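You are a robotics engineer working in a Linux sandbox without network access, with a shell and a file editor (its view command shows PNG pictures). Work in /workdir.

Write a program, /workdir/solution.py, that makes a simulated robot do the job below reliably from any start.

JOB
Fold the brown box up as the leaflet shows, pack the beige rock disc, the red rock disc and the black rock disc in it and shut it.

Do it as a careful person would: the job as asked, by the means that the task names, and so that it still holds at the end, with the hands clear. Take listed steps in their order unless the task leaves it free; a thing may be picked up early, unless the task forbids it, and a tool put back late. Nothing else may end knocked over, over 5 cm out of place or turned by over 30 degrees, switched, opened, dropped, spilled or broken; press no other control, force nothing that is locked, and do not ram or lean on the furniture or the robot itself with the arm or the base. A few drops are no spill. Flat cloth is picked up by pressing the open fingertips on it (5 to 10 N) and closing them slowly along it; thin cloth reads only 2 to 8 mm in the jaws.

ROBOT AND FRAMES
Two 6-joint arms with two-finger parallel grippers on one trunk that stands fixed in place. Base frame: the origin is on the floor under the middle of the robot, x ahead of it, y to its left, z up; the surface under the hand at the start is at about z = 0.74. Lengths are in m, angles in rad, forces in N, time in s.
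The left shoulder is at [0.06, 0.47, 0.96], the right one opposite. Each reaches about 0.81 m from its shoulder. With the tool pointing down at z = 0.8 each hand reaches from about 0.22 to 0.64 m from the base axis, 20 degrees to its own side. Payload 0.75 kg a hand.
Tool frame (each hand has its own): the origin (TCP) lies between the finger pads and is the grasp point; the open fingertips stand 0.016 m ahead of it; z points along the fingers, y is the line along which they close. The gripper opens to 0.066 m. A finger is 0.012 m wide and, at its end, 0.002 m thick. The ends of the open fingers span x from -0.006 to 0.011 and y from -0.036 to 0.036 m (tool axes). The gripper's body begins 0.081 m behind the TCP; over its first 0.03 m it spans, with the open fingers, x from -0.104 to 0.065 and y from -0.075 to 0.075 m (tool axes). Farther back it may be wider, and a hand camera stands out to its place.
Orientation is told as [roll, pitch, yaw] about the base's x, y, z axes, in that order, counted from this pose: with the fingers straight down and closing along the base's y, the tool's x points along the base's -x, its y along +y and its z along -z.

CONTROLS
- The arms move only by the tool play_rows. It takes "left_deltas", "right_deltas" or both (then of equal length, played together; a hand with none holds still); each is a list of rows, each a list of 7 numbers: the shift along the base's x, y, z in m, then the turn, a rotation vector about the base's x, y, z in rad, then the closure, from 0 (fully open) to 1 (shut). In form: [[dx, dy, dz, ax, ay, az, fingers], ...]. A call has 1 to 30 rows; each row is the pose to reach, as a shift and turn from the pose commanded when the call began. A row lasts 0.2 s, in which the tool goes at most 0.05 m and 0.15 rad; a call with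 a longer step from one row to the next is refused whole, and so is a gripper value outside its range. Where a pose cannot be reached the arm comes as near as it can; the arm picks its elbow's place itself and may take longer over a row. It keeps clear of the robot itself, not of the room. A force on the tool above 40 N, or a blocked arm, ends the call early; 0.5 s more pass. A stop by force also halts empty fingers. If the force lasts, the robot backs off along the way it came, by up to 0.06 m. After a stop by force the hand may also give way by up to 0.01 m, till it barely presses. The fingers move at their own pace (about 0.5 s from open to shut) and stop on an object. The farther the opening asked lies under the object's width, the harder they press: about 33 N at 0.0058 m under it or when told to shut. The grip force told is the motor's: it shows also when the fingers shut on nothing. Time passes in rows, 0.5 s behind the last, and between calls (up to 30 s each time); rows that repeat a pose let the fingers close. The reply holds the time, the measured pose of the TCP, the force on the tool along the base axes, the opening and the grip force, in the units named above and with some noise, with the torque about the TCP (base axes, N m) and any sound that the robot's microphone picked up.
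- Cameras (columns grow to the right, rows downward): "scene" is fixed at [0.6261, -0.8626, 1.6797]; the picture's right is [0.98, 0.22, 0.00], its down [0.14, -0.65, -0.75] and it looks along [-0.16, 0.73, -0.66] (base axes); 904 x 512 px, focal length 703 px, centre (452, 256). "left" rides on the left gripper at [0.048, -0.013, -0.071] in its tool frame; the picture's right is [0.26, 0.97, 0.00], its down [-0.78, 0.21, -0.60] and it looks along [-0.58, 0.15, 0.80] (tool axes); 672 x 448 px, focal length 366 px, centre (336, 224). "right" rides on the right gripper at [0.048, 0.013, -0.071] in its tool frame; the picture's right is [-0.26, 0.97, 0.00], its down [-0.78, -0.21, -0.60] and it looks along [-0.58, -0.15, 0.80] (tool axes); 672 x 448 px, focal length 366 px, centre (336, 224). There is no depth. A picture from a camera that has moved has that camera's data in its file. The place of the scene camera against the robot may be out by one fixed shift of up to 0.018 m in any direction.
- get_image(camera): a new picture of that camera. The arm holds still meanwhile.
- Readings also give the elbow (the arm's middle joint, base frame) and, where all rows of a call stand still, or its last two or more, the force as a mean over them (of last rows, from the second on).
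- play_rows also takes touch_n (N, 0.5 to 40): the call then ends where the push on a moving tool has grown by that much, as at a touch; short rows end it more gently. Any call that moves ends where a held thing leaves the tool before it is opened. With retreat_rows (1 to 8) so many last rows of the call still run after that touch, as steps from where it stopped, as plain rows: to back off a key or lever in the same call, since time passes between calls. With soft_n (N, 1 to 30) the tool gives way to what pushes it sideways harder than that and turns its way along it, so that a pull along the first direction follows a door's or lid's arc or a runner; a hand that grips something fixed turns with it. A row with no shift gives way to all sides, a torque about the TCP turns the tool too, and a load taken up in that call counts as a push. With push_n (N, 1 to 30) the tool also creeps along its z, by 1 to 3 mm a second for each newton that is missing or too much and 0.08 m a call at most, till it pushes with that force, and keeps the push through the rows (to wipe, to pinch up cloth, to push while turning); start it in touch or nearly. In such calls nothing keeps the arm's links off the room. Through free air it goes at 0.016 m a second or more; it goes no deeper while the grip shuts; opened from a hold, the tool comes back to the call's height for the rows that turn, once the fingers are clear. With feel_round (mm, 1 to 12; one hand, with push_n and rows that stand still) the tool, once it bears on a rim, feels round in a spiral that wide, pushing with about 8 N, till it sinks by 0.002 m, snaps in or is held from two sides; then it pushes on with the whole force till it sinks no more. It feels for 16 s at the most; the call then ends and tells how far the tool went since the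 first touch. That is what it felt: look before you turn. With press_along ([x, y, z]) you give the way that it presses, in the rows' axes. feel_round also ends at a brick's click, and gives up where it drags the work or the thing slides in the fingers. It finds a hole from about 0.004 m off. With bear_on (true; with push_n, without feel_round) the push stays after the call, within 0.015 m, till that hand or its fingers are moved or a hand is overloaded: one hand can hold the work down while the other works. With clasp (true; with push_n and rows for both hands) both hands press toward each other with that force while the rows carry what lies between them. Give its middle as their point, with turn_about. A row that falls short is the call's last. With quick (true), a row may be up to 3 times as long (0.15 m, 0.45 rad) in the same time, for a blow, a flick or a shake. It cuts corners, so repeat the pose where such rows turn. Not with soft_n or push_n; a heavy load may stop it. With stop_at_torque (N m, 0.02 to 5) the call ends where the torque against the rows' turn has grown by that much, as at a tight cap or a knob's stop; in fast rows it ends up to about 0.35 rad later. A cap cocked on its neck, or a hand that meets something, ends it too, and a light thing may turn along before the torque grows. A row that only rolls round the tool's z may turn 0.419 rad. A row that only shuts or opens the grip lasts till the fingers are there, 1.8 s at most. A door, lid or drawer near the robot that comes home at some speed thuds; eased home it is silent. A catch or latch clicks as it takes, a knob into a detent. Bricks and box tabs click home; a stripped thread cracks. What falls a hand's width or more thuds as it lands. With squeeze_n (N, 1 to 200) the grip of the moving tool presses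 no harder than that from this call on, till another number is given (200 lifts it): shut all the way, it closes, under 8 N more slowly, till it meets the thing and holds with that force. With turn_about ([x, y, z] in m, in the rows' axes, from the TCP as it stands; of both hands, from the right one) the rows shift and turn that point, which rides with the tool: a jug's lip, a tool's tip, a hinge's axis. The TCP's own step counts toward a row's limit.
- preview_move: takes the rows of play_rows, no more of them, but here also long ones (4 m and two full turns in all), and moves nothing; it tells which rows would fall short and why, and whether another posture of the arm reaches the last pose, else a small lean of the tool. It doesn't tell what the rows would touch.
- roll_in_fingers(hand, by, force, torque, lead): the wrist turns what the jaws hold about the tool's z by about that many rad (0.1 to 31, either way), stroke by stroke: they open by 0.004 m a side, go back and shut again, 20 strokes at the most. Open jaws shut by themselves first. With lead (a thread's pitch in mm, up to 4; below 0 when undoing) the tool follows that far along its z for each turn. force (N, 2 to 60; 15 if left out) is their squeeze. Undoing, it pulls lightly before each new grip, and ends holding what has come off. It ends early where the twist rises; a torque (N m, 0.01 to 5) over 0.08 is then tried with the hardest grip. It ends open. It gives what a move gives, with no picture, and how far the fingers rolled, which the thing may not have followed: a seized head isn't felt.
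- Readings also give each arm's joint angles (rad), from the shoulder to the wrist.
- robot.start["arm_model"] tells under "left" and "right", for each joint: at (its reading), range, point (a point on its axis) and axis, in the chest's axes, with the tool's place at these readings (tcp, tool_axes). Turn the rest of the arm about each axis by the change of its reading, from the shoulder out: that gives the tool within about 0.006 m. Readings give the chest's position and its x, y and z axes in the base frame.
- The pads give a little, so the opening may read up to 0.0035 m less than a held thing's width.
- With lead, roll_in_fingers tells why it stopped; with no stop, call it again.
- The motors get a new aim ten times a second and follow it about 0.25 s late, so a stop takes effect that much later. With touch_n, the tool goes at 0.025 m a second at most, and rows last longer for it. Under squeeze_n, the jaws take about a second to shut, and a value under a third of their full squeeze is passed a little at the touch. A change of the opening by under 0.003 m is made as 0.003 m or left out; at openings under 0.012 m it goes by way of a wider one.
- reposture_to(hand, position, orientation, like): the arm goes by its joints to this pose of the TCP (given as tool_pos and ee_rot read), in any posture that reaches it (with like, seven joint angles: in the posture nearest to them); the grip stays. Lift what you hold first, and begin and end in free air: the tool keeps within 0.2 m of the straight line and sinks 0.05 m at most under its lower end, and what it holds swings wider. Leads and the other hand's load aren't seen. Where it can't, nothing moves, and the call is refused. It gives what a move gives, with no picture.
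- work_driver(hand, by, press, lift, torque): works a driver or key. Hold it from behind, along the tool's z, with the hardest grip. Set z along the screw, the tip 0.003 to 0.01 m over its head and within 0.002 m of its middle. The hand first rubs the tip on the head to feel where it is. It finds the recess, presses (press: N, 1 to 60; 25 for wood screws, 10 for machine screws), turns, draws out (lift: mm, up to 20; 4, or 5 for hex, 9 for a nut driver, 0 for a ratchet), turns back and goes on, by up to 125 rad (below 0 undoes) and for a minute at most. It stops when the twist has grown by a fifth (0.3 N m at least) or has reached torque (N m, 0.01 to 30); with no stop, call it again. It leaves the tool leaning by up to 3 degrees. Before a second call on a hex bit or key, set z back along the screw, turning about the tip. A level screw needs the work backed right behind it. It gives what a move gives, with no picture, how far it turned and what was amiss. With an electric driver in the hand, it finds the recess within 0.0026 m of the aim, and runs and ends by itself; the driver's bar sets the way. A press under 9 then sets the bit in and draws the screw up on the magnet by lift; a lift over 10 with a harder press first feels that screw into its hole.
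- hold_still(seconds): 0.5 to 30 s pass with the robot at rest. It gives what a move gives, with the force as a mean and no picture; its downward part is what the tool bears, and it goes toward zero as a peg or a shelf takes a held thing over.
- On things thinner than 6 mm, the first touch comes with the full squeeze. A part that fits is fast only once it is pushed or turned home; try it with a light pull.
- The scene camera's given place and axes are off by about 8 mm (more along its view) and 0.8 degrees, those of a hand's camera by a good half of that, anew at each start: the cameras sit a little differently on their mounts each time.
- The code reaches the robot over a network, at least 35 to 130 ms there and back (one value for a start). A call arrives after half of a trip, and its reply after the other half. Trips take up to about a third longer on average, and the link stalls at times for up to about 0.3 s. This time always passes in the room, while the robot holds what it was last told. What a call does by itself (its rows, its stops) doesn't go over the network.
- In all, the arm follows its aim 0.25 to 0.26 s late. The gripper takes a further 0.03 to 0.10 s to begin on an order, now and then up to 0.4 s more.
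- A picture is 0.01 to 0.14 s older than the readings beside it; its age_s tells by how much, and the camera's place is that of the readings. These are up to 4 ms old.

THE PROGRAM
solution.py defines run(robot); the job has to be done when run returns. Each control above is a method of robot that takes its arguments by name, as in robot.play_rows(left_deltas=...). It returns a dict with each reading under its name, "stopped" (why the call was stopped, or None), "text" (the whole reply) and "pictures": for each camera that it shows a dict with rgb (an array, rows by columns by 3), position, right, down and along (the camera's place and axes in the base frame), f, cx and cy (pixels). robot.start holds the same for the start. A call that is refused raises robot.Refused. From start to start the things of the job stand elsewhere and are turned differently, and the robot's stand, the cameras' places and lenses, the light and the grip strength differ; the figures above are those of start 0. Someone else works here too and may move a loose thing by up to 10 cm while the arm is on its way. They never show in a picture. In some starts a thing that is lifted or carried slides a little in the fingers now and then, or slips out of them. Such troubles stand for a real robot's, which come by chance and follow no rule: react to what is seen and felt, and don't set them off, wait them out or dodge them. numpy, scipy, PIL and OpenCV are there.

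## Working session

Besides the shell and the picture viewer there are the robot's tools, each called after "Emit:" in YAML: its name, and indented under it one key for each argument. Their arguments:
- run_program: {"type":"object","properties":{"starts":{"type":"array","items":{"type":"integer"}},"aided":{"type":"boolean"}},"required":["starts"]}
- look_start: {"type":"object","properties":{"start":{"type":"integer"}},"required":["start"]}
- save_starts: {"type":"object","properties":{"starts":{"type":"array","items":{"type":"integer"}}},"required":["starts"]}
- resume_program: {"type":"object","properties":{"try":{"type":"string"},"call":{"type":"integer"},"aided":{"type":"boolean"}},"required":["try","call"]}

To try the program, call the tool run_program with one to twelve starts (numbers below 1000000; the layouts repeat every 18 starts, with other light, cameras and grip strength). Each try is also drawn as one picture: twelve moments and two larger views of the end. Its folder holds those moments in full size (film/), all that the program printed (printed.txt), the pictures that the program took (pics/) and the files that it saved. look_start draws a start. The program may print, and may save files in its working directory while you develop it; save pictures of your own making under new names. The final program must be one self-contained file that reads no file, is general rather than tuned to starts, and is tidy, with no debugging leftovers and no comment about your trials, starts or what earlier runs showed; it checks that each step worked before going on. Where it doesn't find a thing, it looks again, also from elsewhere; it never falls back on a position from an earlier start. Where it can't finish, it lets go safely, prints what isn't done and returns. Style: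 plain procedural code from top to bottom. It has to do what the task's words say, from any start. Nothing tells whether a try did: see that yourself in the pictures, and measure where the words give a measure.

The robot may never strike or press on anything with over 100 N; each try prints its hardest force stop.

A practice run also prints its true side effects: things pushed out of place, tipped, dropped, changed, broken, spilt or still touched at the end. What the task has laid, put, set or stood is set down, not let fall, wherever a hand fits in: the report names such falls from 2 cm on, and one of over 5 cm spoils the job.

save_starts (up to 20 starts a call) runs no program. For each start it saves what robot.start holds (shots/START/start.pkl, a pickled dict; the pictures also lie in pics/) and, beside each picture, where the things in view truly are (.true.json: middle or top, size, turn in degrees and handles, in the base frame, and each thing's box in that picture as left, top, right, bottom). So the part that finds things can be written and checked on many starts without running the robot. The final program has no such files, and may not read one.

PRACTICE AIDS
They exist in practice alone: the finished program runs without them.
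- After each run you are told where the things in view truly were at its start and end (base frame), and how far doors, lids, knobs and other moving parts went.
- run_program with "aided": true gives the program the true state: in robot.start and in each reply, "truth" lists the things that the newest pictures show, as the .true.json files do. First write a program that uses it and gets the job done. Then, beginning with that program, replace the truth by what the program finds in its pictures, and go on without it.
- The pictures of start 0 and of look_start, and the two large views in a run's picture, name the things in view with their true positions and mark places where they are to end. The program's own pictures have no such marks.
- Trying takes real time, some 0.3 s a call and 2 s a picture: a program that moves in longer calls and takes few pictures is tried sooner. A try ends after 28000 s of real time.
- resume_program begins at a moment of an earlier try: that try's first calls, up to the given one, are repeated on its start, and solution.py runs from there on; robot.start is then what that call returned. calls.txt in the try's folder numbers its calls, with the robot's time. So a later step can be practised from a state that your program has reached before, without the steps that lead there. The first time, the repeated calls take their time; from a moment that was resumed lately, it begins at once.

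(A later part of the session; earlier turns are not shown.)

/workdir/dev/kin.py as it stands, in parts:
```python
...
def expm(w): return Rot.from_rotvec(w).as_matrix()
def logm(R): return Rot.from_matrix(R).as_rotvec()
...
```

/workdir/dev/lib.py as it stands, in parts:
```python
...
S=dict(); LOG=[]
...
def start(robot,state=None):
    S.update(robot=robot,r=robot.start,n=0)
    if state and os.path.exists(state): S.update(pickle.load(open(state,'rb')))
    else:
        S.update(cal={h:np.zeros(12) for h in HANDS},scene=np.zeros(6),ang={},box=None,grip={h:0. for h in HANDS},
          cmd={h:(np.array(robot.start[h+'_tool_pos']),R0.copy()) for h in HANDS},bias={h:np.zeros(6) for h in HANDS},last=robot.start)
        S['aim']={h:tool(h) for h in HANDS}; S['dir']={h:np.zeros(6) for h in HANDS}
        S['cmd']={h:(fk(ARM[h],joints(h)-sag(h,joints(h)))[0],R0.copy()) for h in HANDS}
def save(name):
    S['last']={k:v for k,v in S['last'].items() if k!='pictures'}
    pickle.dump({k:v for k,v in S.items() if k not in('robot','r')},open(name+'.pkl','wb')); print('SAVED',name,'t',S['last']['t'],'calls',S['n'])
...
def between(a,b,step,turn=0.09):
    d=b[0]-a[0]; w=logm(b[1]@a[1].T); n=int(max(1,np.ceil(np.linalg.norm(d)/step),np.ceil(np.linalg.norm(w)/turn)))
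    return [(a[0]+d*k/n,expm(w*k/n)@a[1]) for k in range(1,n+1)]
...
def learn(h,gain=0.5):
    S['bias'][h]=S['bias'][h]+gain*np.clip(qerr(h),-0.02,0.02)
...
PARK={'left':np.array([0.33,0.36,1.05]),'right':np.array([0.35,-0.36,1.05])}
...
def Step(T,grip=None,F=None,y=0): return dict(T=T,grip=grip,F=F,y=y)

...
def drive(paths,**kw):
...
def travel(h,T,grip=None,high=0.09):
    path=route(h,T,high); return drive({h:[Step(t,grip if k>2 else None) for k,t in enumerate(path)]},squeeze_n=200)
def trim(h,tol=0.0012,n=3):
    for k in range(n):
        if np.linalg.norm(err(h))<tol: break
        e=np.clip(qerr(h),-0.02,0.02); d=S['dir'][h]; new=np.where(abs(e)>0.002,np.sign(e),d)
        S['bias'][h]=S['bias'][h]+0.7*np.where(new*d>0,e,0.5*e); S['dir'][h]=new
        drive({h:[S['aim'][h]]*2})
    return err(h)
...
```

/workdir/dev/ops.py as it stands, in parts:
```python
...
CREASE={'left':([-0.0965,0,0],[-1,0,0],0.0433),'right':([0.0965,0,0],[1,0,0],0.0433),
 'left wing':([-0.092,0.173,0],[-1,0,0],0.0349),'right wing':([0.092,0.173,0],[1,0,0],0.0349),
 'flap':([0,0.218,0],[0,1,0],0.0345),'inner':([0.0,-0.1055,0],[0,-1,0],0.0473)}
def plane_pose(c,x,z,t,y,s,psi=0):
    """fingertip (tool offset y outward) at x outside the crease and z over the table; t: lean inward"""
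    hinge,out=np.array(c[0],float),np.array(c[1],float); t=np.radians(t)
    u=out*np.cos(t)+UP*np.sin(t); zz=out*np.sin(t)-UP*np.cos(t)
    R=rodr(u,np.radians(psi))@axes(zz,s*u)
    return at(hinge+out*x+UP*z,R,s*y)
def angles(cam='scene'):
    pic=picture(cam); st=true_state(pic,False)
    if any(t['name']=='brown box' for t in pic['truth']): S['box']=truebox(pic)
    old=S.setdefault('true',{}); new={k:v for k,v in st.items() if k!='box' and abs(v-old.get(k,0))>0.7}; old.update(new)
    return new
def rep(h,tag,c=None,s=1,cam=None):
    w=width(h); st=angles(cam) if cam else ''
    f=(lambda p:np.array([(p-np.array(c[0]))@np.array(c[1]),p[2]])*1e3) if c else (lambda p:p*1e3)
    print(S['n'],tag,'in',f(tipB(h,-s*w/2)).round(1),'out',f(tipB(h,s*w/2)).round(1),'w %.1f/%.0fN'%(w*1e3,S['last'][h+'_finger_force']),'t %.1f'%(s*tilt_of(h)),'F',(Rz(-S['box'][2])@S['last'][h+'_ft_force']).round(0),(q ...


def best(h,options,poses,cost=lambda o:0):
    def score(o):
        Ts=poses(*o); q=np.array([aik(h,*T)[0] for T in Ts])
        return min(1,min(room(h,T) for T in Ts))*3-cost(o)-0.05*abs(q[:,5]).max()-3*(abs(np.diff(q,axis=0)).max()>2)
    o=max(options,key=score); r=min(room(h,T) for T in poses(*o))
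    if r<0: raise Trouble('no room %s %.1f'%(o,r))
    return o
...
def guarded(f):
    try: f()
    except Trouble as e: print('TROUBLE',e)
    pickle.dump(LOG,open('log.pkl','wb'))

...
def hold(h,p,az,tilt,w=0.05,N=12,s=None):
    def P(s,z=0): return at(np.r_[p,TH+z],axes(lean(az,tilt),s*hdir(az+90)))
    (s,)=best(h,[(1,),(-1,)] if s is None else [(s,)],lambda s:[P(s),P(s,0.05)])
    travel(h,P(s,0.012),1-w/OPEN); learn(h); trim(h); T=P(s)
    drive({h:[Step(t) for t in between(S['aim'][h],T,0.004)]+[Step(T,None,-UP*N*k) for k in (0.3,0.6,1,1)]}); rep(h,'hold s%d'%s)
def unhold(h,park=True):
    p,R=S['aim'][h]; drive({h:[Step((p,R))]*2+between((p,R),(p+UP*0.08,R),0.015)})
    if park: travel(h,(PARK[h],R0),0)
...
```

```bash
cd /workdir && cat dev/boxm.py && cat dev/kin.py && cat solution.py
```

```text
import cv2
from scipy import ndimage
from kin import *
HALF=0.0013
def mir(half): return half+[(-x,y) for x,y in half[::-1]]
def panels():
    P={}
    P['base']=(None,None,None,mir([(96.5,-61.5),(96.5,61.5)]))
    P['front']=('base',(0,-61.5),(-1,0),mir([(97.8,-104.7),(97.8,-64),(96.5,-61.5)]))
    P['top']=('front',(0,-104.7),(-1,0),mir([(94.5,-111.4),(94.5,-104.7)]))
    P['inner']=('top',(0,-111.4),(-1,0),mir([(36.5,-153),(37.5,-155.6),(69,-155.6),(70,-152.9),(92.3,-152.9),(94.5,-111.4)]))
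    P['back']=('base',(0,61.5),(1,0),mir([(96.5,61.5),(96.5,104.7)]))
    P['lid']=('back',(0,104.7),(1,0),mir([(92.6,104.7),(92.6,218.1)]))
    P['flap']=('lid',(0,218),(1,0),mir([(86.8,218.1),(75.6,252.5)]))
    for n,s in (('right',1),('left',-1)):
        f=lambda pts:[(s*x,y) for x,y in pts][::s]
        P[n]=('base',(s*96.5,0),(0,-s),f([(96.5,-58.3),(139.8,-58.3),(139.8,58.3),(96.5,58.3)]))
        P[n+' front ear']=(n,(0,-58.3),(-1,0),f([(99.6,-114),(128,-114),(138,-94.5),(138,-58.3),(99.6,-58.3)]))
        P[n+' back ear']=(n,(0,58.3),(1,0),f([(99.4,58.3),(138,58.3),(138,89),(127.7,108.7),(99.4,108.7)]))
        P[n+' wing']=('lid',(s*92,0),(0,-s),f([(92.6,110.9),(99,112.2),(106,117),(113,124.5),(120,135),(126.9,148.8),(126.9,197.7),(92.6,211.4)]))
    return {k:(v[0],None if v[1] is None else np.r_[v[1],0]/1000,None if v[1] is None else np.r_[v[2],0.],np.array(v[3],float)/1000) for k,v in P.items()}
PAN=panels()
SLOTS=[np.array([(s*x,y) for x,y in [(35,-57.2),(35,-52.8),(71.5,-52.8),(71.5,-57.2)]][::s])/1000 for s in (1,-1)]
def frames(pose,ang):
    R=rodr([0,0,1],pose[2]); F={'base':(R,np.array([pose[0],pose[1],0.74+HALF]))}
    for k,(par,pt,ax,_) in PAN.items():
        if par:
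            Q=rodr(ax,ang.get(k,0)); R,t=F[par]; F[k]=(R@Q,t+R@(pt-Q@pt))
    return F
def samples(step=0.004):
    S={}
    for k,v in PAN.items():
        out=[]
        for poly in [v[3]]+(SLOTS if k=='base' else []):
            for i,(a,b) in enumerate(zip(poly,np.roll(poly,-1,0))):
                L=np.linalg.norm(b-a); n=int(L/step)
                if L<0.006: continue
                d=(b-a)/L
                for u in (np.arange(n)+.5)/n: out.append(np.r_[a+(b-a)*u,0,d[1],-d[0],0,d,0,i if poly is v[3] else 100+i,u])
        S[k]=np.array(out)
    return S
SAM=samples()
def camof(pic): return np.array(pic['position'],float),Rot.from_matrix(np.array([pic['right'],pic['down'],pic['along']]).T).as_matrix()
def proj(pic,cam,P):
    Q=(P-cam[0])@cam[1]; z=np.maximum(Q[...,2:],0.01)
    return Q[...,:2]/z*pic['f']+[pic['cx']-.5,pic['cy']-.5]
def lift(poly,z): return np.c_[poly,np.full(len(poly),z)]
def mask(pic,cam,F):
    M=np.zeros(pic['rgb'].shape[:2],np.uint8)
    pix=lambda k,p,z:np.round(np.clip(proj(pic,cam,lift(p,z)@F[k][0].T+F[k][1]),-4000,4000)*8).astype(np.int32)
    for k,v in PAN.items():
        a,b=pix(k,v[3],HALF),pix(k,v[3],-HALF)
        for p in (a,b): cv2.fillPoly(M,[p],1,shift=3)
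        if k=='base':
            for s in SLOTS: cv2.fillPoly(M,[pix(k,s,0)],0,shift=3)
    return M
def feat(pic):
    if 'hue' not in pic:
        I=cv2.GaussianBlur(pic['rgb'].astype('f4'),(0,0),0.7)
        pic['hue']=np.log((I[...,0]+6)/(I[...,1]+6)); pic['val']=I.mean(2)
    return pic['hue'],pic['val']
def samp(I,uv): return cv2.remap(I,uv[...,0].astype('f4'),uv[...,1].astype('f4'),cv2.INTER_LINEAR,borderMode=cv2.BORDER_REPLICATE)
def outline(pic,cam,F):
    M=mask(pic,cam,F).astype('f4'); out=[]
    for ki,(k,S) in enumerate(SAM.items()):
        R,t=F[k]; c=(cam[0]-t)@R; v=c-S[:,:3]
        P=S[:,:3].copy(); P[:,2]=HALF*np.sign(v[:,2])*np.where((v*S[:,3:6]).sum(1)>0,-1,1)
        W=P@R.T+t; uv=proj(pic,cam,W)
        d=proj(pic,cam,W+1e-3*S[:,6:9]@R.T)-uv; n=np.c_[d[:,1],-d[:,0]]*-np.sign(c[2]); n/=np.linalg.norm(n,axis=1)[:,None]+1e-9
        out.append(np.c_[np.full(len(P),ki),P,uv,n,((W-cam[0])@cam[1][:,2]),S[:,9:]])
    O=np.vstack(out); H,W=M.shape; uv,n=O[:,4:6],O[:,6:8]
    m=samp(M,uv[:,None]+n[:,None]*np.array([-2,2.2,3.5])[:,None])
    return O[(uv[:,0]>4)&(uv[:,0]<W-5)&(uv[:,1]>4)&(uv[:,1]<H-5)&(O[:,8]>0.03)&(m[:,0]>.5)&(m[:,1]<.5)&(m[:,2]<.5)]
def measure(pic,O,rng):
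    hue,val=feat(pic); s=np.arange(-rng-3,rng+3.1,0.5)
    uv=O[:,None,4:6]+O[:,None,6:8]*s[:,None]
    h=samp(hue,uv); v=samp(val,uv)
    g=h[:,:-6]-h[:,6:]; g[:,:3]=0; g[:,-3:]=0
    lo=np.minimum(v[:,:-6],v[:,6:]); g=g*(lo>45)*(h[:,6:]<pic.get('green',0.0))
    i=np.argmax(g*(1-0.3*np.abs(s[3:-3])/(rng+3)),1); r=np.arange(len(O))
    idx=np.clip(i[:,None]+np.arange(-2,9),0,len(s)-1); w=h[r[:,None],idx]
    hi,lw=w[:,0],w[:,-1]; fr=np.clip((w-lw[:,None])/np.maximum(hi-lw,1e-3)[:,None],0,1)
    off=s[idx[:,0]]+0.5*(fr.sum(1)-0.5)
    return off,(g[r,i]>0.15)&(hi-lw>0.15)
NAMES=list(PAN)
def world(O,F):
    Rs=np.array([F[k][0] for k in NAMES]); ts=np.array([F[k][1] for k in NAMES]); i=O[:,0].astype(int)
    return np.einsum('nij,nj->ni',Rs[i],O[:,1:4])+ts[i]
def coarse(pic,cam,F,R=45):
    hue,val=feat(pic); O=outline(pic,cam,F); card=np.where(val>45,np.tanh(hue*8),0).astype('f4')
    g=np.radians(np.arange(-9,9.1,0.75)); W=np.array([(a,b,c) for a in g for b in g for c in np.radians(np.arange(-9,9.1,3))])
    Rs=Rot.from_rotvec(W).as_matrix(); O=O[::2]; c0=[pic['cx']-.5,pic['cy']-.5]; sc=0
    for s in (-1,1):
        ray=np.c_[(O[:,4:6]+6*s*O[:,6:8]-c0)/pic['f'],np.ones(len(O))]; Q=ray@Rs
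        uv=Q[...,:2]/Q[...,2:]*pic['f']+c0
        sc=sc-s*cv2.remap(card,uv[...,0].astype('f4'),uv[...,1].astype('f4'),cv2.INTER_NEAREST).sum(1)
    return cam[0],cam[1]@Rs[np.argmax(sc)]
def pnp(pic,cam,F,rngs=(12,8,5,3,2,2)):
    for rng in rngs:
        O=outline(pic,cam,F); off,ok=measure(pic,O,rng); O,off=O[ok],off[ok]
        if len(O)<20: return cam,O,off,None
        W=world(O,F); tg=(O[:,4:6]*O[:,6:8]).sum(1)+off
        res=lambda c:(proj(pic,c,W)*O[:,6:8]).sum(1)-tg
        mv=lambda c,x:(c[0]+x[:3],expm(x[3:])@c[1])
        for it in range(4):
            r=res(cam); J=np.array([(res(mv(cam,e*1e-5))-r)/1e-5 for e in np.eye(6)]).T
            w=1/(1+(r/(0.3*rng))**2); H=J.T@(J*w[:,None])
            cam=mv(cam,-np.linalg.solve(H+np.diag([1e4]*3+[1e3]*3)*rng,J.T@(w*r)))
    return cam,O,res(cam),H
def draw(pic,cam,F,O=None,r=None,sc=1):
    im=cv2.resize(pic['rgb'],None,fx=sc,fy=sc,interpolation=cv2.INTER_CUBIC)
    for k,v in PAN.items():
        cv2.polylines(im,[np.round((np.clip(proj(pic,cam,lift(v[3],HALF)@F[k][0].T+F[k][1]),-3000,3000)+.5)*sc*8-4).astype(np.int32)],True,(0,0,255),1,cv2.LINE_AA,3)
    if O is not None:
        for o,x in zip(O,r): cv2.circle(im,tuple(np.round((o[4:6]+.5)*sc).astype(int)),1,(255,0,0) if abs(x)>1 else (255,255,0),-1)
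    return im
import numpy as np
from scipy.spatial.transform import Rotation as Rot
R0=np.diag([-1.,1,-1])
def rpy(a): return Rot.from_euler('xyz',a).as_matrix()@R0
def expm(w): return Rot.from_rotvec(w).as_matrix()
def logm(R): return Rot.from_matrix(R).as_rotvec()
def unit(v): v=np.asarray(v,float); return v/np.linalg.norm(v)
J6=[0,1,3,4,5,6]
def nominal(h):
    s=1 if h=='left' else -1; y=0.47*s
    return dict(at=np.array([0,0,np.pi/2,0,0,0]),pt=np.array([[.06,y,.912],[.06,y,.96],[.1196,y,1.26],[.3196,y,1.26],[.4195,y,1.26],[.5242,y,1.26]]),
      ax=np.array([[0,0,-s],[0,1,0],[0,1,0],[-s,0,0],[0,1,0],[-s,0,0]],float),tcp=np.array([.6193,y,1.26]),R=np.array([[0,0,1.],[0,1,0],[-1,0,0]]),
      rng=np.array([[-3.05,3.05],[-1.815,1.2217],[.035,3.106],[-3.05,3.05],[-1.8326,2.199],[-3.05,3.05]]))
ARM={h:nominal(h) for h in ('left','right')}
def rodr(a,t):
    K=np.array([[0,-a[2],a[1]],[a[2],0,-a[0]],[-a[1],a[0],0]])
    return np.eye(3)+np.sin(t)*K+(1-np.cos(t))*K@K
def fk(m,q):
    R=np.eye(3); t=np.zeros(3); P=[];A=[]
    for j in range(6):
        p=R@m['pt'][j]+t; a=R@m['ax'][j]; P.append(p);A.append(a)
        Q=rodr(a,q[j]-m['at'][j]); R=Q@R; t=Q@(t-p)+p
    return R@m['tcp']+t,R@m['R'],np.array(P),np.array(A)
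def jac(p,P,A): return np.vstack([np.cross(A,p-P).T,A.T])
def ik(m,p,R,q=None,it=60):
    q=(np.array([.9,.4,1.2,0,1.5,.9]) if q is None else q).copy()
    for _ in range(it):
        pp,RR,P,A=fk(m,q); e=np.r_[p-pp,0.2*logm(R@RR.T)]
        if np.linalg.norm(e)<1e-5: break
        J=jac(pp,P,A); J[3:]*=0.2
        d=J.T@np.linalg.solve(J@J.T+1e-4*np.eye(6),e); d*=min(1,0.4/np.abs(d).max())
        q=np.clip(q+d,m['rng'][:,0],m['rng'][:,1])
    return q,np.linalg.norm(e)
import sys; sys.path.insert(0,'/workdir/dev')
from ops import *
def job():
    angles(); hold('right',[0.015,-0.125],115,48); angles()
    for side,end,g in (('left','back',168),('right','back',168),('left','front',163),('right','front',163)):
        nip('left',side,end,g,76)
    travel('left',(PARK['left'],R0)); unhold('right'); print(angles(),S['box']); save('ears')
def run(robot):
    start(robot,'/workdir/runs/047_start17/ears.pkl'); guarded(job)
```

View /workdir/start0/pics/000_scene.png

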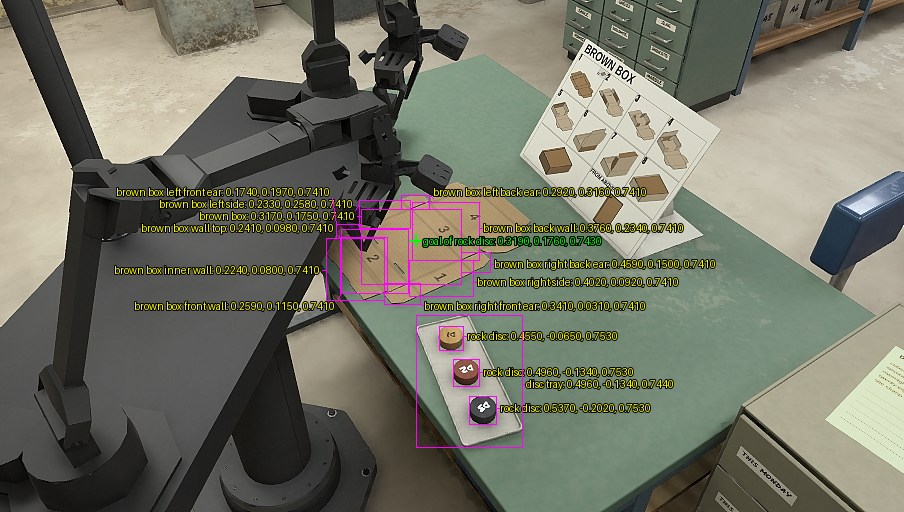

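```bash
cd /workdir && ls -t v | head -50; ls runs | tail -30; ls runs/056_start17 runs/056_start17/pics; cat last.sh
```

```text
a.png
top1.png
top0.png
b.png
leaf.png
scenes2.png
scenes1.png
scenes0.png
027_start17
028_start17
029_start17
030_start17
031_start17
032_start17
033_start17
034_start17
035_start17
036_start17
037_start17
038_start17
039_start17
040_start17
041_start17
042_start17
043_start17
044_start17
045_start17
046_start17
047_start17
048_start17
049_start17
050_start17
051_start17
052_start17
053_start17
054_start17
055_start17
056_start17
runs/056_start17:
calls.txt
film
film.png
pics
printed.txt
solution.py

runs/056_start17/pics:
201_scene.json
201_scene.png
202_scene.json
202_scene.png
207_scene.json
207_scene.png
213_left.json
213_left.png
216_left.json
216_left.png
222_left.json
222_left.png
224_left.json
224_left.png
#!/bin/sh
cat $(ls -d /workdir/runs/* | tail -1)/printed.txt
```

View /workdir/v/leaf.png

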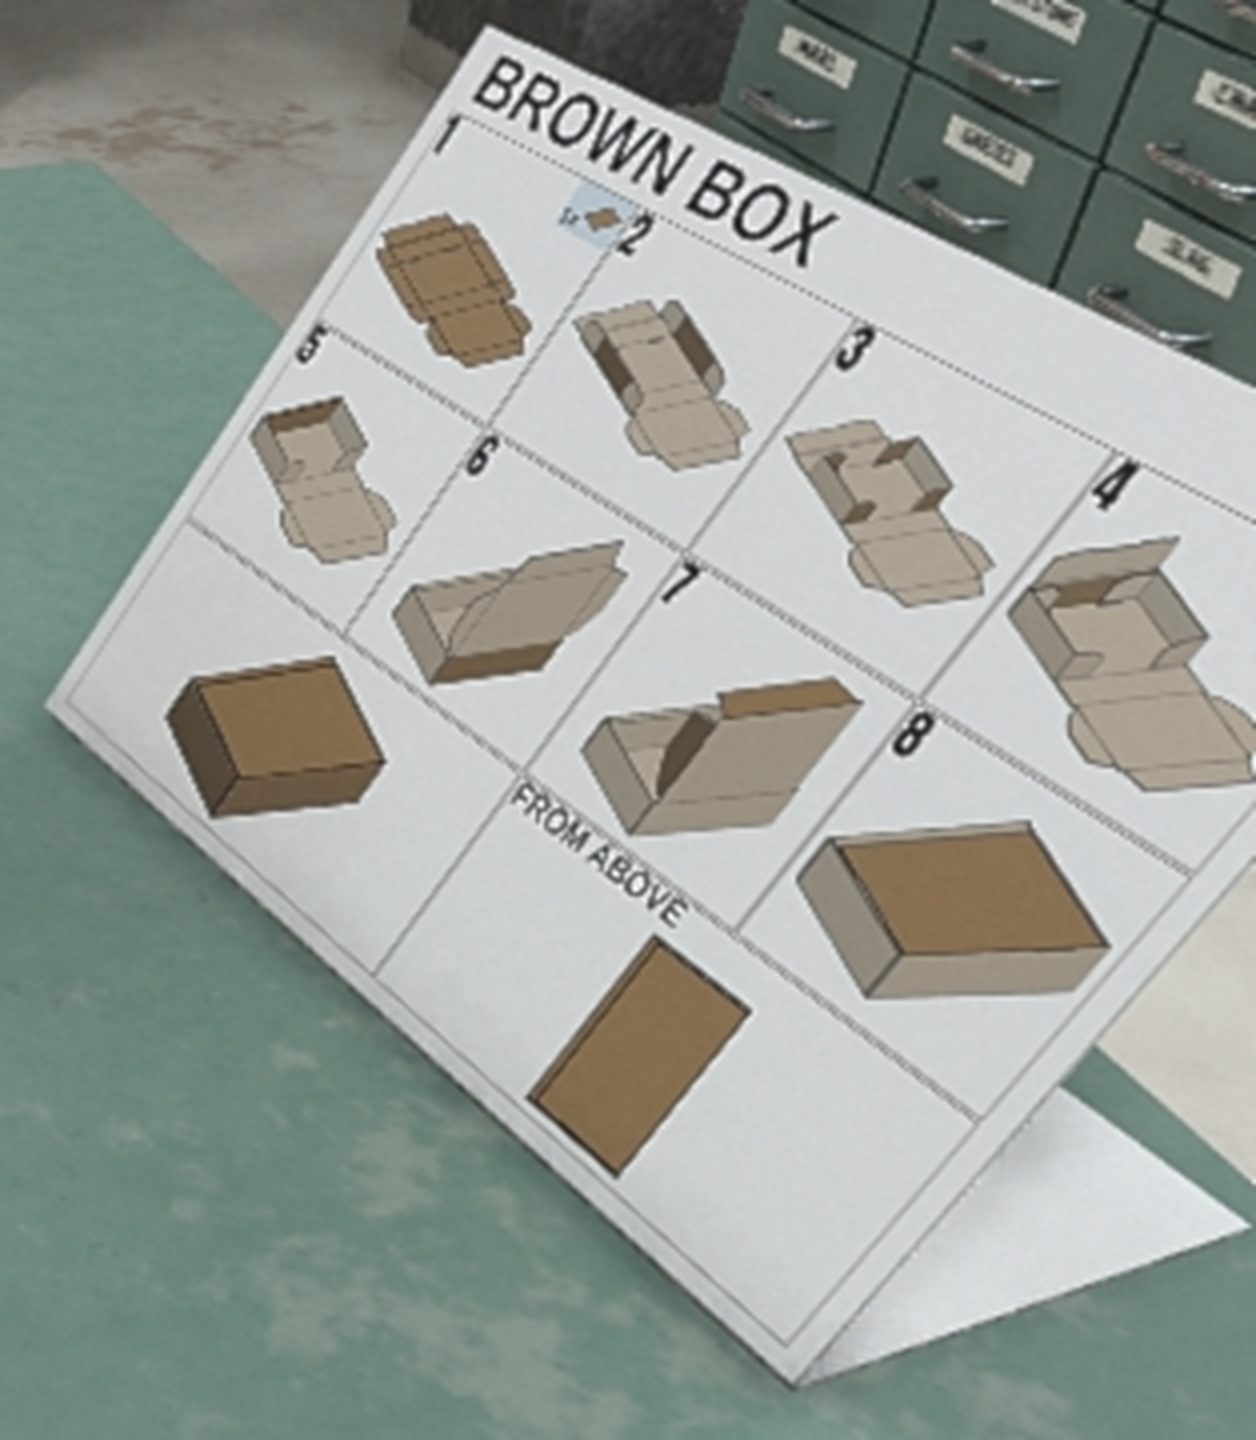

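View /workdir/runs/056_start17/film.png

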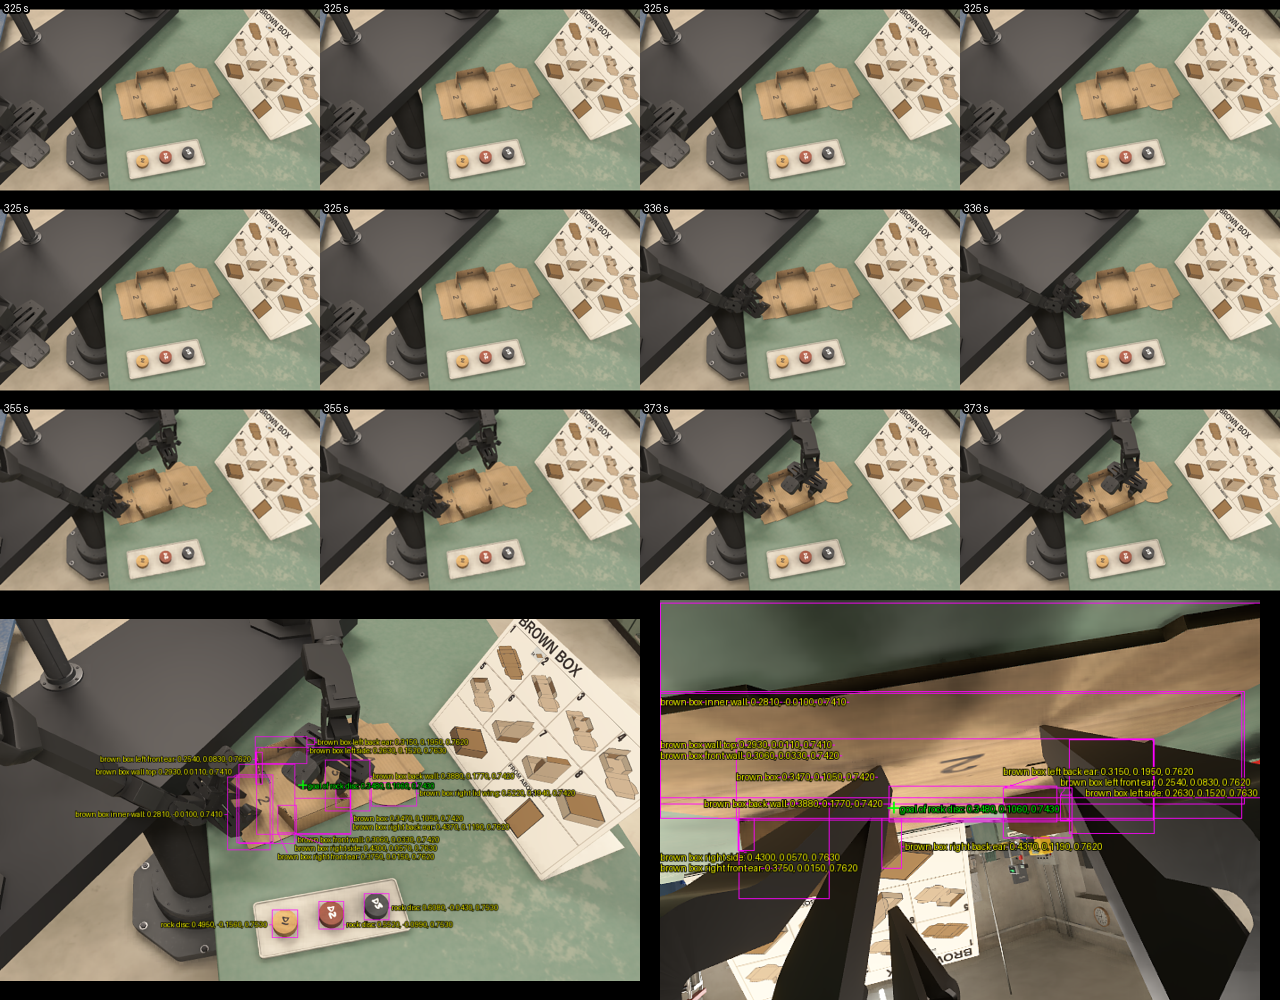

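```bash
cd /workdir && python3 - <<'E'
s=open('dev/lib.py').read()
s=s.replace("""                i+=int(re.search(r'row (\\d+)',r['stopped']).group(1)); continue
""","""                i=min(i+int(re.search(r'row (\\d+)',r['stopped']).group(1)),n-1); m=max(len(between(S['cmd'][h],plan[h][i][0],0.04,0.12)) for h in plan)
                for h,out in plan.items():
                    a=S['cmd'][h]; C,gk=out[i]; d=C[0]-a[0]; w=logm(C[1]@a[1].T)
                    plan[h]=[((a[0]+d*k/m,expm(w*k/m)@a[1]),gk) for k in range(1,m+1)]+out[i+1:]
                n=len(plan[h]); i=0; continue
""")
open('dev/lib.py','w').write(s)
E
cat >> dev/ops.py <<'E'
def tuck(h,side,end,goal=163,th0=0,z=0.019,dwell=2):
    sy=1 if end=='back' else -1; name=side+' '+end+' ear'; g=np.radians(180-goal)
    def P(v,ui,uo,z,s,psi):
        c=CREASE[side]; return plane_pose((np.array(c[0])+[0,sy*(0.0583+v),0],c[1]),ui,z,0,-(uo-ui)/2,s,psi)
    w1=1.3+42*np.tan(g)+1.3/np.cos(g); u0=18+40*np.tan(np.radians(max(-th0,0)))
    way=np.array([(30,u0,u0+18),(34,2,22),(29,-16,16),(17,-29,15),(2,-35,14),(-10,-35,11),(-20,-31,5),(-30,-23,2),(-35,1.3-w1,1.3)])*1e-3
    if th0>50: way=np.vstack([[0.016+0.048/np.tan(np.radians(min(th0,90)-6)),-0.035,0.015],way[4:]])
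    s,psi=best(h,[(s,psi) for s in (1,-1) for psi in range(-15,16,5)],lambda s,psi:[P(*p,zz,s,psi) for p in way[[0,-5,-1]] for zz in (z,0.06)],lambda o:0.03*abs(o[1]))
    row=lambda p,z=z:Step(P(*p,z,s,psi),1-(p[2]-p[1])/OPEN)
    travel(h,P(*way[0],0.04,s,psi),row(way[0])['grip'],0.07); learn(h); trim(h); b0=S['box'].copy()
    pts=[a+(b-a)*k/n for a,b in zip(way[:-1],way[1:]) for n in [int(abs(b-a).max()/0.007)+1] for k in range(1,n+1)]
    drive({h:[row(way[0],zz) for zz in (0.03,z)]+[row(p) for p in pts+pts[-1:]*dwell]}); rep(h,name+' s%d psi%d w%.1f'%(s,psi,w1),cam=h); print('   moved',((S['box']-b0)*[1e3,1e3,57.3]).round(1)); S['box']=b0
    back=np.array([(-35,-18,2),(-33,-26,3),(-30,-34,4),(-28,-42,6),(-26,-50,8)])*1e-3
    drive({h:[row(p) for p in back]+[row(back[-1],zz) for zz in (z,0.03,0.045,0.06,0.08)]}); print('   rest',angles(h))
E
cat > solution.py <<'E'
import sys; sys.path.insert(0,'/workdir/dev')
from ops import *
def job():
    print(angles(),S['true'])
    for side,end,g in (('left','back',168),('right','back',168),('left','front',163),('right','front',163)):
        tuck('left',side,end,g,S['true'].get(side+' '+end+' ear',0))
    travel('left',(PARK['left'],R0)); unhold('right'); print(angles(),S['box']); save('ears')
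def run(robot):
    start(robot,'/workdir/runs/047_start17/creased.pkl'); guarded(job)
E
```

```text
(no output)
```

Emit:
resume_program:
  try: "047_start17"
  call: 108
  aided: true

```text
start 17: the program ran to its end; ended at 222 s after 9 calls; force stops 0; side effects: disc box front is still touched; disc box left back ear is still touched; picture: runs/057_start17/film.png
truly, at the start (base frame, m): brown box middle [0.323, 0.096, 0.741], turned -53.0 degrees; rock disc middle [0.495, -0.156, 0.753], turned -60.0 degrees; brown box inside top [0.325, 0.097, 0.743], turned -53.0 degrees; rock disc middle [0.552, -0.099, 0.753], turned -45.0 degrees; rock disc middle [0.608, -0.043, 0.753], turned -30.0 degrees; brown box back wall middle [0.39, 0.147, 0.741], turned to -0.0 degrees (shut 90.0, open 0.0); brown box front wall middle [0.257, 0.046, 0.741], turned to -0.0 degrees (shut 90.0, open 0.0); brown box right side middle [0.395, 0.002, 0.741], turned to 0.0 degrees (shut 90.0, open 0.0); brown box wall top middle [0.237, 0.031, 0.741], turned to -0.0 degrees (shut 90.0, open 0.0); brown box right front ear middle [0.327, -0.049, 0.741], turned to -0.0 degrees (shut 90.0, open 0.0); brown box right back ear middle [0.461, 0.053, 0.741], turned to 0.0 degrees (shut 90.0, open 0.0); brown box left side middle [0.252, 0.19, 0.741], turned to 0.0 degrees (shut 90.0, open 0.0); brown box inner wall middle [0.218, 0.016, 0.741], turned to 0.0 degrees (shut 90.0, open 0.0); brown box lid middle [0.452, 0.194, 0.741], turned to -0.0 degrees (shut 90.0, open 0.0); brown box left back ear middle [0.318, 0.24, 0.741], turned to 0.0 degrees (shut 90.0, open 0.0); brown box left front ear middle [0.184, 0.138, 0.741], turned to -0.0 degrees (shut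 90.0, open 0.0)
truly, at the end (base frame, m): brown box middle [0.35, 0.063, 0.766], turned -43.0 degrees; rock disc middle [0.495, -0.156, 0.753], turned -60.0 degrees; brown box inside top [0.35, 0.063, 0.768], turned -43.0 degrees; rock disc middle [0.552, -0.099, 0.753], turned -45.0 degrees; rock disc middle [0.608, -0.043, 0.753], turned -30.0 degrees; brown box front wall middle [0.297, 0.005, 0.742], turned to 23.2 degrees (shut 90.0, open 0.0); brown box wall top middle [0.28, -0.013, 0.741], turned to 0.4 degrees (shut 90.0, open 0.0); brown box left back ear middle [0.337, 0.167, 0.813], turned to 21.0 degrees (shut 90.0, open 0.0); brown box inner wall middle [0.263, -0.031, 0.742], turned to 0.2 degrees (shut 90.0, open 0.0); brown box left lid wing middle [0.375, 0.25, 0.818], turned to 0.3 degrees (shut 90.0, open 0.0); brown box left side middle [0.28, 0.116, 0.784], turned to 114.0 degrees (shut 90.0, open 0.0); brown box left front ear middle [0.217, 0.072, 0.759], turned to -39.8 degrees (shut 90.0, open 0.0); brown box right front ear middle [0.369, -0.068, 0.759], turned to -37.2 degrees (shut 90.0, open 0.0); brown box back wall middle [0.402, 0.12, 0.796], turned to -8.2 degrees (shut 90.0, open 0.0); brown box right side middle [0.409, -0.002, 0.784], turned to 113.7 degrees (shut 90.0, open 0.0); brown box lid middle [0.453, 0.175, 0.817], turned to 0.1 degrees (shut 90.0, open 0.0)
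truly, parts that move: brown box back wall turns from 90 (shut) to 0 (open) degrees: -0 at the start, -8.2 to -0 on the way, -8.2 at the end; brown box front wall turns from 90 (shut) to 0 (open) degrees: -0 at the start, -0 to 23.2 on the way, 23.2 at the end; brown box right side turns from 90 (shut) to 0 (open) degrees: 0 at the start, 0 to 155.1 on the way, 113.7 at the end; brown box wall top turns from 90 (shut) to 0 (open) degrees: -0 at the start, -0.2 to 0.4 on the way, 0.4 at the end; brown box right front ear turns from 90 (shut) to 0 (open) degrees: -0 at the start, -52.2 to -0 on the way, -37.2 at the end; brown box right back ear turns from 90 (shut) to 0 (open) degrees: 0 at the start, -52.6 to 0 on the way, -23.9 at the end; brown box left side turns from 90 (shut) to 0 (open) degrees: 0 at the start, 0 to 161.1 on the way, 114 at the end; brown box inner wall turns from 90 (shut) to 0 (open) degrees: 0 at the start, 0 to 0.3 on the way, 0.2 at the end
{} {'left side': 96.2, 'left front ear': -40.0, 'left back ear': -40.3, 'right side': 91.6, 'right front ear': -23.6, 'right back ear': -23.9}
115 left back ear s-1 psi0 w11.6 in [-96.7  90.   20.5] out [-84.9  90.   20.6] w 11.8/0N t 0.4 F [ 7. 10. -2.] [68.  4.  1. 16.  0. -5.] {'left back ear': 14.2, 'front wall': 2.2, 'left side': 118.9, 'back wall': -6.6, 'lid': 3.7}
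   moved [-15.6 -31.8   3.3]
   rest {'front wall': 23.2, 'left back ear': 21.0, 'left side': 114.0, 'right front ear': -37.2, 'back wall': -8.2, 'right side': 113.7, 'lid': 0.1}
TROUBLE no room (-1, 0) -4.6
```

```bash
cd /workdir && ls runs/057_start17/pics && python3 -c "
import cv2,glob,numpy as np
f=sorted(glob.glob('runs/057_start17/pics/*left.png'))
cv2.imwrite('v/a.png',np.hstack([cv2.imread(x) for x in f]))"
```

```text
140_scene.json
140_scene.png
141_scene.json
141_scene.png
148_left.json
148_left.png
150_left.json
150_left.png
```

View /workdir/v/a.png

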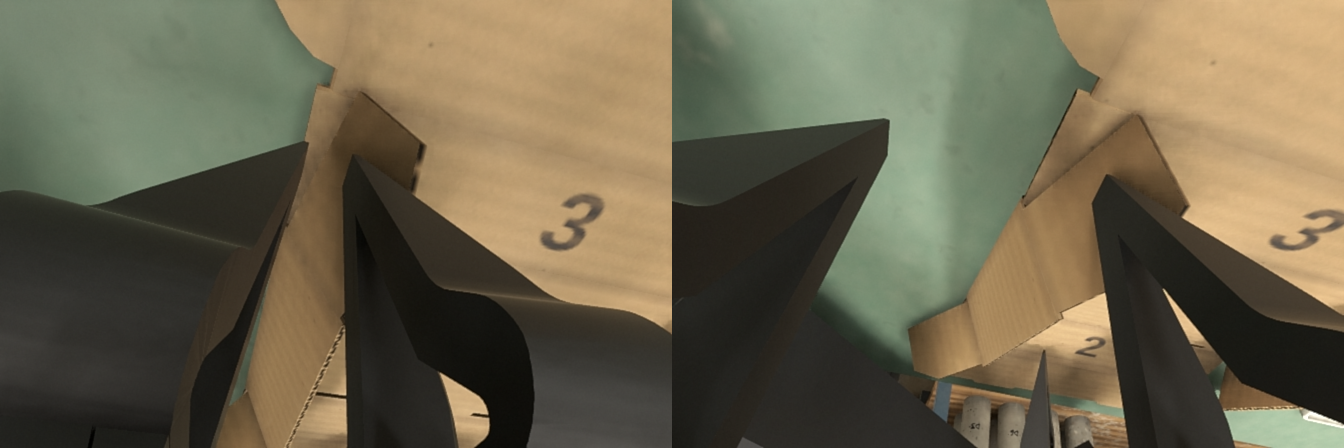

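```bash
cd /workdir && cat > solution.py <<'E'
import sys; sys.path.insert(0,'/workdir/dev')
from ops import *
def job():
    angles(); hold('right',[0.015,-0.125],115,48); print(angles(),S['true'])
    for side,end,g in (('left','back',168),('right','back',168),('left','front',163),('right','front',163)):
        tuck('left',side,end,g,S['true'].get(side+' '+end+' ear',0))
    travel('left',(PARK['left'],R0)); unhold('right'); print(angles(),S['box']); save('ears')
def run(robot):
    start(robot,'/workdir/runs/047_start17/ears.pkl'); guarded(job)
E
```

```text
(no output)
```

Emit:
resume_program:
  try: "047_start17"
  call: 160
  aided: true

```text
start 17: the program ran to its end; ended at 405 s after 41 calls; force stops 0; side effects: none; picture: runs/058_start17/film.png
truly, at the start (base frame, m): brown box middle [0.323, 0.096, 0.741], turned -53.0 degrees; rock disc middle [0.495, -0.156, 0.753], turned -60.0 degrees; brown box inside top [0.325, 0.097, 0.743], turned -53.0 degrees; rock disc middle [0.552, -0.099, 0.753], turned -45.0 degrees; rock disc middle [0.608, -0.043, 0.753], turned -30.0 degrees; brown box back wall middle [0.39, 0.147, 0.741], turned to -0.0 degrees (shut 90.0, open 0.0); brown box front wall middle [0.257, 0.046, 0.741], turned to -0.0 degrees (shut 90.0, open 0.0); brown box right side middle [0.395, 0.002, 0.741], turned to 0.0 degrees (shut 90.0, open 0.0); brown box wall top middle [0.237, 0.031, 0.741], turned to -0.0 degrees (shut 90.0, open 0.0); brown box right front ear middle [0.327, -0.049, 0.741], turned to -0.0 degrees (shut 90.0, open 0.0); brown box right back ear middle [0.461, 0.053, 0.741], turned to 0.0 degrees (shut 90.0, open 0.0); brown box left side middle [0.252, 0.19, 0.741], turned to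 0.0 degrees (shut 90.0, open 0.0); brown box inner wall middle [0.218, 0.016, 0.741], turned to 0.0 degrees (shut 90.0, open 0.0); brown box lid middle [0.452, 0.194, 0.741], turned to -0.0 degrees (shut 90.0, open 0.0); brown box left back ear middle [0.318, 0.24, 0.741], turned to 0.0 degrees (shut 90.0, open 0.0); brown box left front ear middle [0.184, 0.138, 0.741], turned to -0.0 degrees (shut 90.0, open 0.0)
truly, at the end (base frame, m): brown box middle [0.368, 0.113, 0.742], turned -42.0 degrees; rock disc middle [0.495, -0.156, 0.753], turned -60.0 degrees; brown box inside top [0.369, 0.114, 0.743], turned -42.0 degrees; rock disc middle [0.552, -0.099, 0.753], turned -45.0 degrees; rock disc middle [0.608, -0.043, 0.753], turned -30.0 degrees; brown box left lid wing middle [0.397, 0.307, 0.742], turned to 0.0 degrees (shut 90.0, open 0.0); brown box left back ear middle [0.351, 0.206, 0.766], turned to 90.9 degrees (shut 90.0, open 0.0); brown box left side middle [0.294, 0.179, 0.763], turned to 83.6 degrees (shut 90.0, open 0.0); brown box lid middle [0.476, 0.232, 0.742], turned to 0.2 degrees (shut 90.0, open 0.0); brown box lid flap middle [0.525, 0.287, 0.742], turned to 0.0 degrees (shut 90.0, open 0.0); brown box back wall middle [0.423, 0.174, 0.742], turned to 0.3 degrees (shut 90.0, open 0.0); brown box left front ear middle [0.274, 0.116, 0.767], turned to 85.9 degrees (shut 90.0, open 0.0); brown box right back ear middle [0.463, 0.105, 0.767], turned to 89.7 degrees (shut 90.0, open 0.0); brown box right lid wing middle [0.557, 0.162, 0.742], turned to 0.0 degrees (shut 90.0, open 0.0); brown box front wall middle [0.312, 0.051, 0.742], turned to -1.3 degrees (shut 90.0, open 0.0); brown box right side middle [0.442, 0.045, 0.763], turned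 to 79.8 degrees (shut 90.0, open 0.0)
truly, parts that move: brown box back wall turns from 90 (shut) to 0 (open) degrees: -0 at the start, -0.2 to 0.3 on the way, 0.3 at the end; brown box front wall turns from 90 (shut) to 0 (open) degrees: -0 at the start, -1.4 to 0.1 on the way, -1.3 at the end; brown box right side turns from 90 (shut) to 0 (open) degrees: 0 at the start, 0 to 86.9 on the way, 79.8 at the end; brown box wall top turns from 90 (shut) to 0 (open) degrees: -0 at the start, -0.2 to 0.3 on the way, 0.3 at the end; brown box right front ear turns from 90 (shut) to 0 (open) degrees: -0 at the start, -0 to 162.1 on the way, 87.4 at the end; brown box right back ear turns from 90 (shut) to 0 (open) degrees: 0 at the start, 0 to 168 on the way, 89.7 at the end; brown box left side turns from 90 (shut) to 0 (open) degrees: 0 at the start, 0 to 89.2 on the way, 83.6 at the end; brown box inner wall turns from 90 (shut) to 0 (open) degrees: 0 at the start, 0 to 0.8 on the way, 0.7 at the end
165 hold s1 in [  35.1 -114.     6.8] out [ -10.1 -135.3    6.8] w 50.0/0N t -0.0 F [ 1. -2. 21.] [ -5.  11.   1.  15.  10. -16.] 
{} {'left side': 88.3, 'left front ear': 75.6, 'left back ear': 80.8, 'right side': 86.1, 'right front ear': 78.7, 'right back ear': 81.4, 'inner wall': 0.8, 'front wall': 0.1}
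173 left back ear s-1 psi0 w11.6 in [-101.5   27.1   20.2] out [-88.9  27.4  20.3] w 12.6/0N t 0.5 F [ 2.  1. -3.] [ 9.  5. -3.  6.  7.  3.] {'left back ear': 167.6}
   moved [ 1.8 -4.2 -1.3]
   rest {'left back ear': 91.0}
181 right back ear s1 psi0 w11.6 in [85.6 26.2 17.6] out [97.4 26.1 17.7] w 11.8/0N t 0.2 F [-9.  1.  3.] [  3.   3. -12.   4.  11.   3.] {'right back ear': 168.0}
   moved [ 0. -0.  0.]
   rest {'right back ear': 89.7}
187 left front ear s1 psi0 w15.5 in [-85.  -25.8  19.6] out [-100.4  -25.8   19.5] w 15.4/1N t -0.6 F [ 4. -2. -2.] [-3.  6. -9.  1. 13. -0.] {'left front ear': 162.8, 'left side': 89.2}
   moved [ 2.4 -1.4 -0.5]
   rest {'left front ear': 85.9, 'left side': 83.6}
195 right front ear s-1 psi-15 w15.5 in [ 97.9 -31.3  20. ] out [ 82.3 -31.   20. ] w 15.6/1N t -0.1 F [-8.  0.  1.] [-11.   9. -15.  -2.   9.  -1.] {'right front ear': 162.1, 'right side': 86.9, 'front wall': -1.4}
   moved [-1.4  2.   0.6]
   rest {'right front ear': 87.4, 'right side': 79.8}
{} [ 0.3676  0.1126 -0.7356]
SAVED ears t 404.9 calls 201
```

```bash
cd /workdir && ./last.sh
```

```text
165 hold s1 in [  35.1 -114.     6.8] out [ -10.1 -135.3    6.8] w 50.0/0N t -0.0 F [ 1. -2. 21.] [ -5.  11.   1.  15.  10. -16.] 
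{} {'left side': 88.3, 'left front ear': 75.6, 'left back ear': 80.8, 'right side': 86.1, 'right front ear': 78.7, 'right back ear': 81.4, 'inner wall': 0.8, 'front wall': 0.1}
173 left back ear s-1 psi0 w11.6 in [-101.5   27.1   20.2] out [-88.9  27.4  20.3] w 12.6/0N t 0.5 F [ 2.  1. -3.] [ 9.  5. -3.  6.  7.  3.] {'left back ear': 167.6}
   moved [ 1.8 -4.2 -1.3]
   rest {'left back ear': 91.0}
181 right back ear s1 psi0 w11.6 in [85.6 26.2 17.6] out [97.4 26.1 17.7] w 11.8/0N t 0.2 F [-9.  1.  3.] [  3.   3. -12.   4.  11.   3.] {'right back ear': 168.0}
   moved [ 0. -0.  0.]
   rest {'right back ear': 89.7}
187 left front ear s1 psi0 w15.5 in [-85.  -25.8  19.6] out [-100.4  -25.8   19.5] w 15.4/1N t -0.6 F [ 4. -2. -2.] [-3.  6. -9.  1. 13. -0.] {'left front ear': 162.8, 'left side': 89.2}
   moved [ 2.4 -1.4 -0.5]
   rest {'left front ear': 85.9, 'left side': 83.6}
195 right front ear s-1 psi-15 w15.5 in [ 97.9 -31.3  20. ] out [ 82.3 -31.   20. ] w 15.6/1N t -0.1 F [-8.  0.  1.] [-11.   9. -15.  -2.   9.  -1.] {'right front ear': 162.1, 'right side': 86.9, 'front wall': -1.4}
   moved [-1.4  2.   0.6]
   rest {'right front ear': 87.4, 'right side': 79.8}
{} [ 0.3676  0.1126 -0.7356]
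SAVED ears t 404.9 calls 201
```

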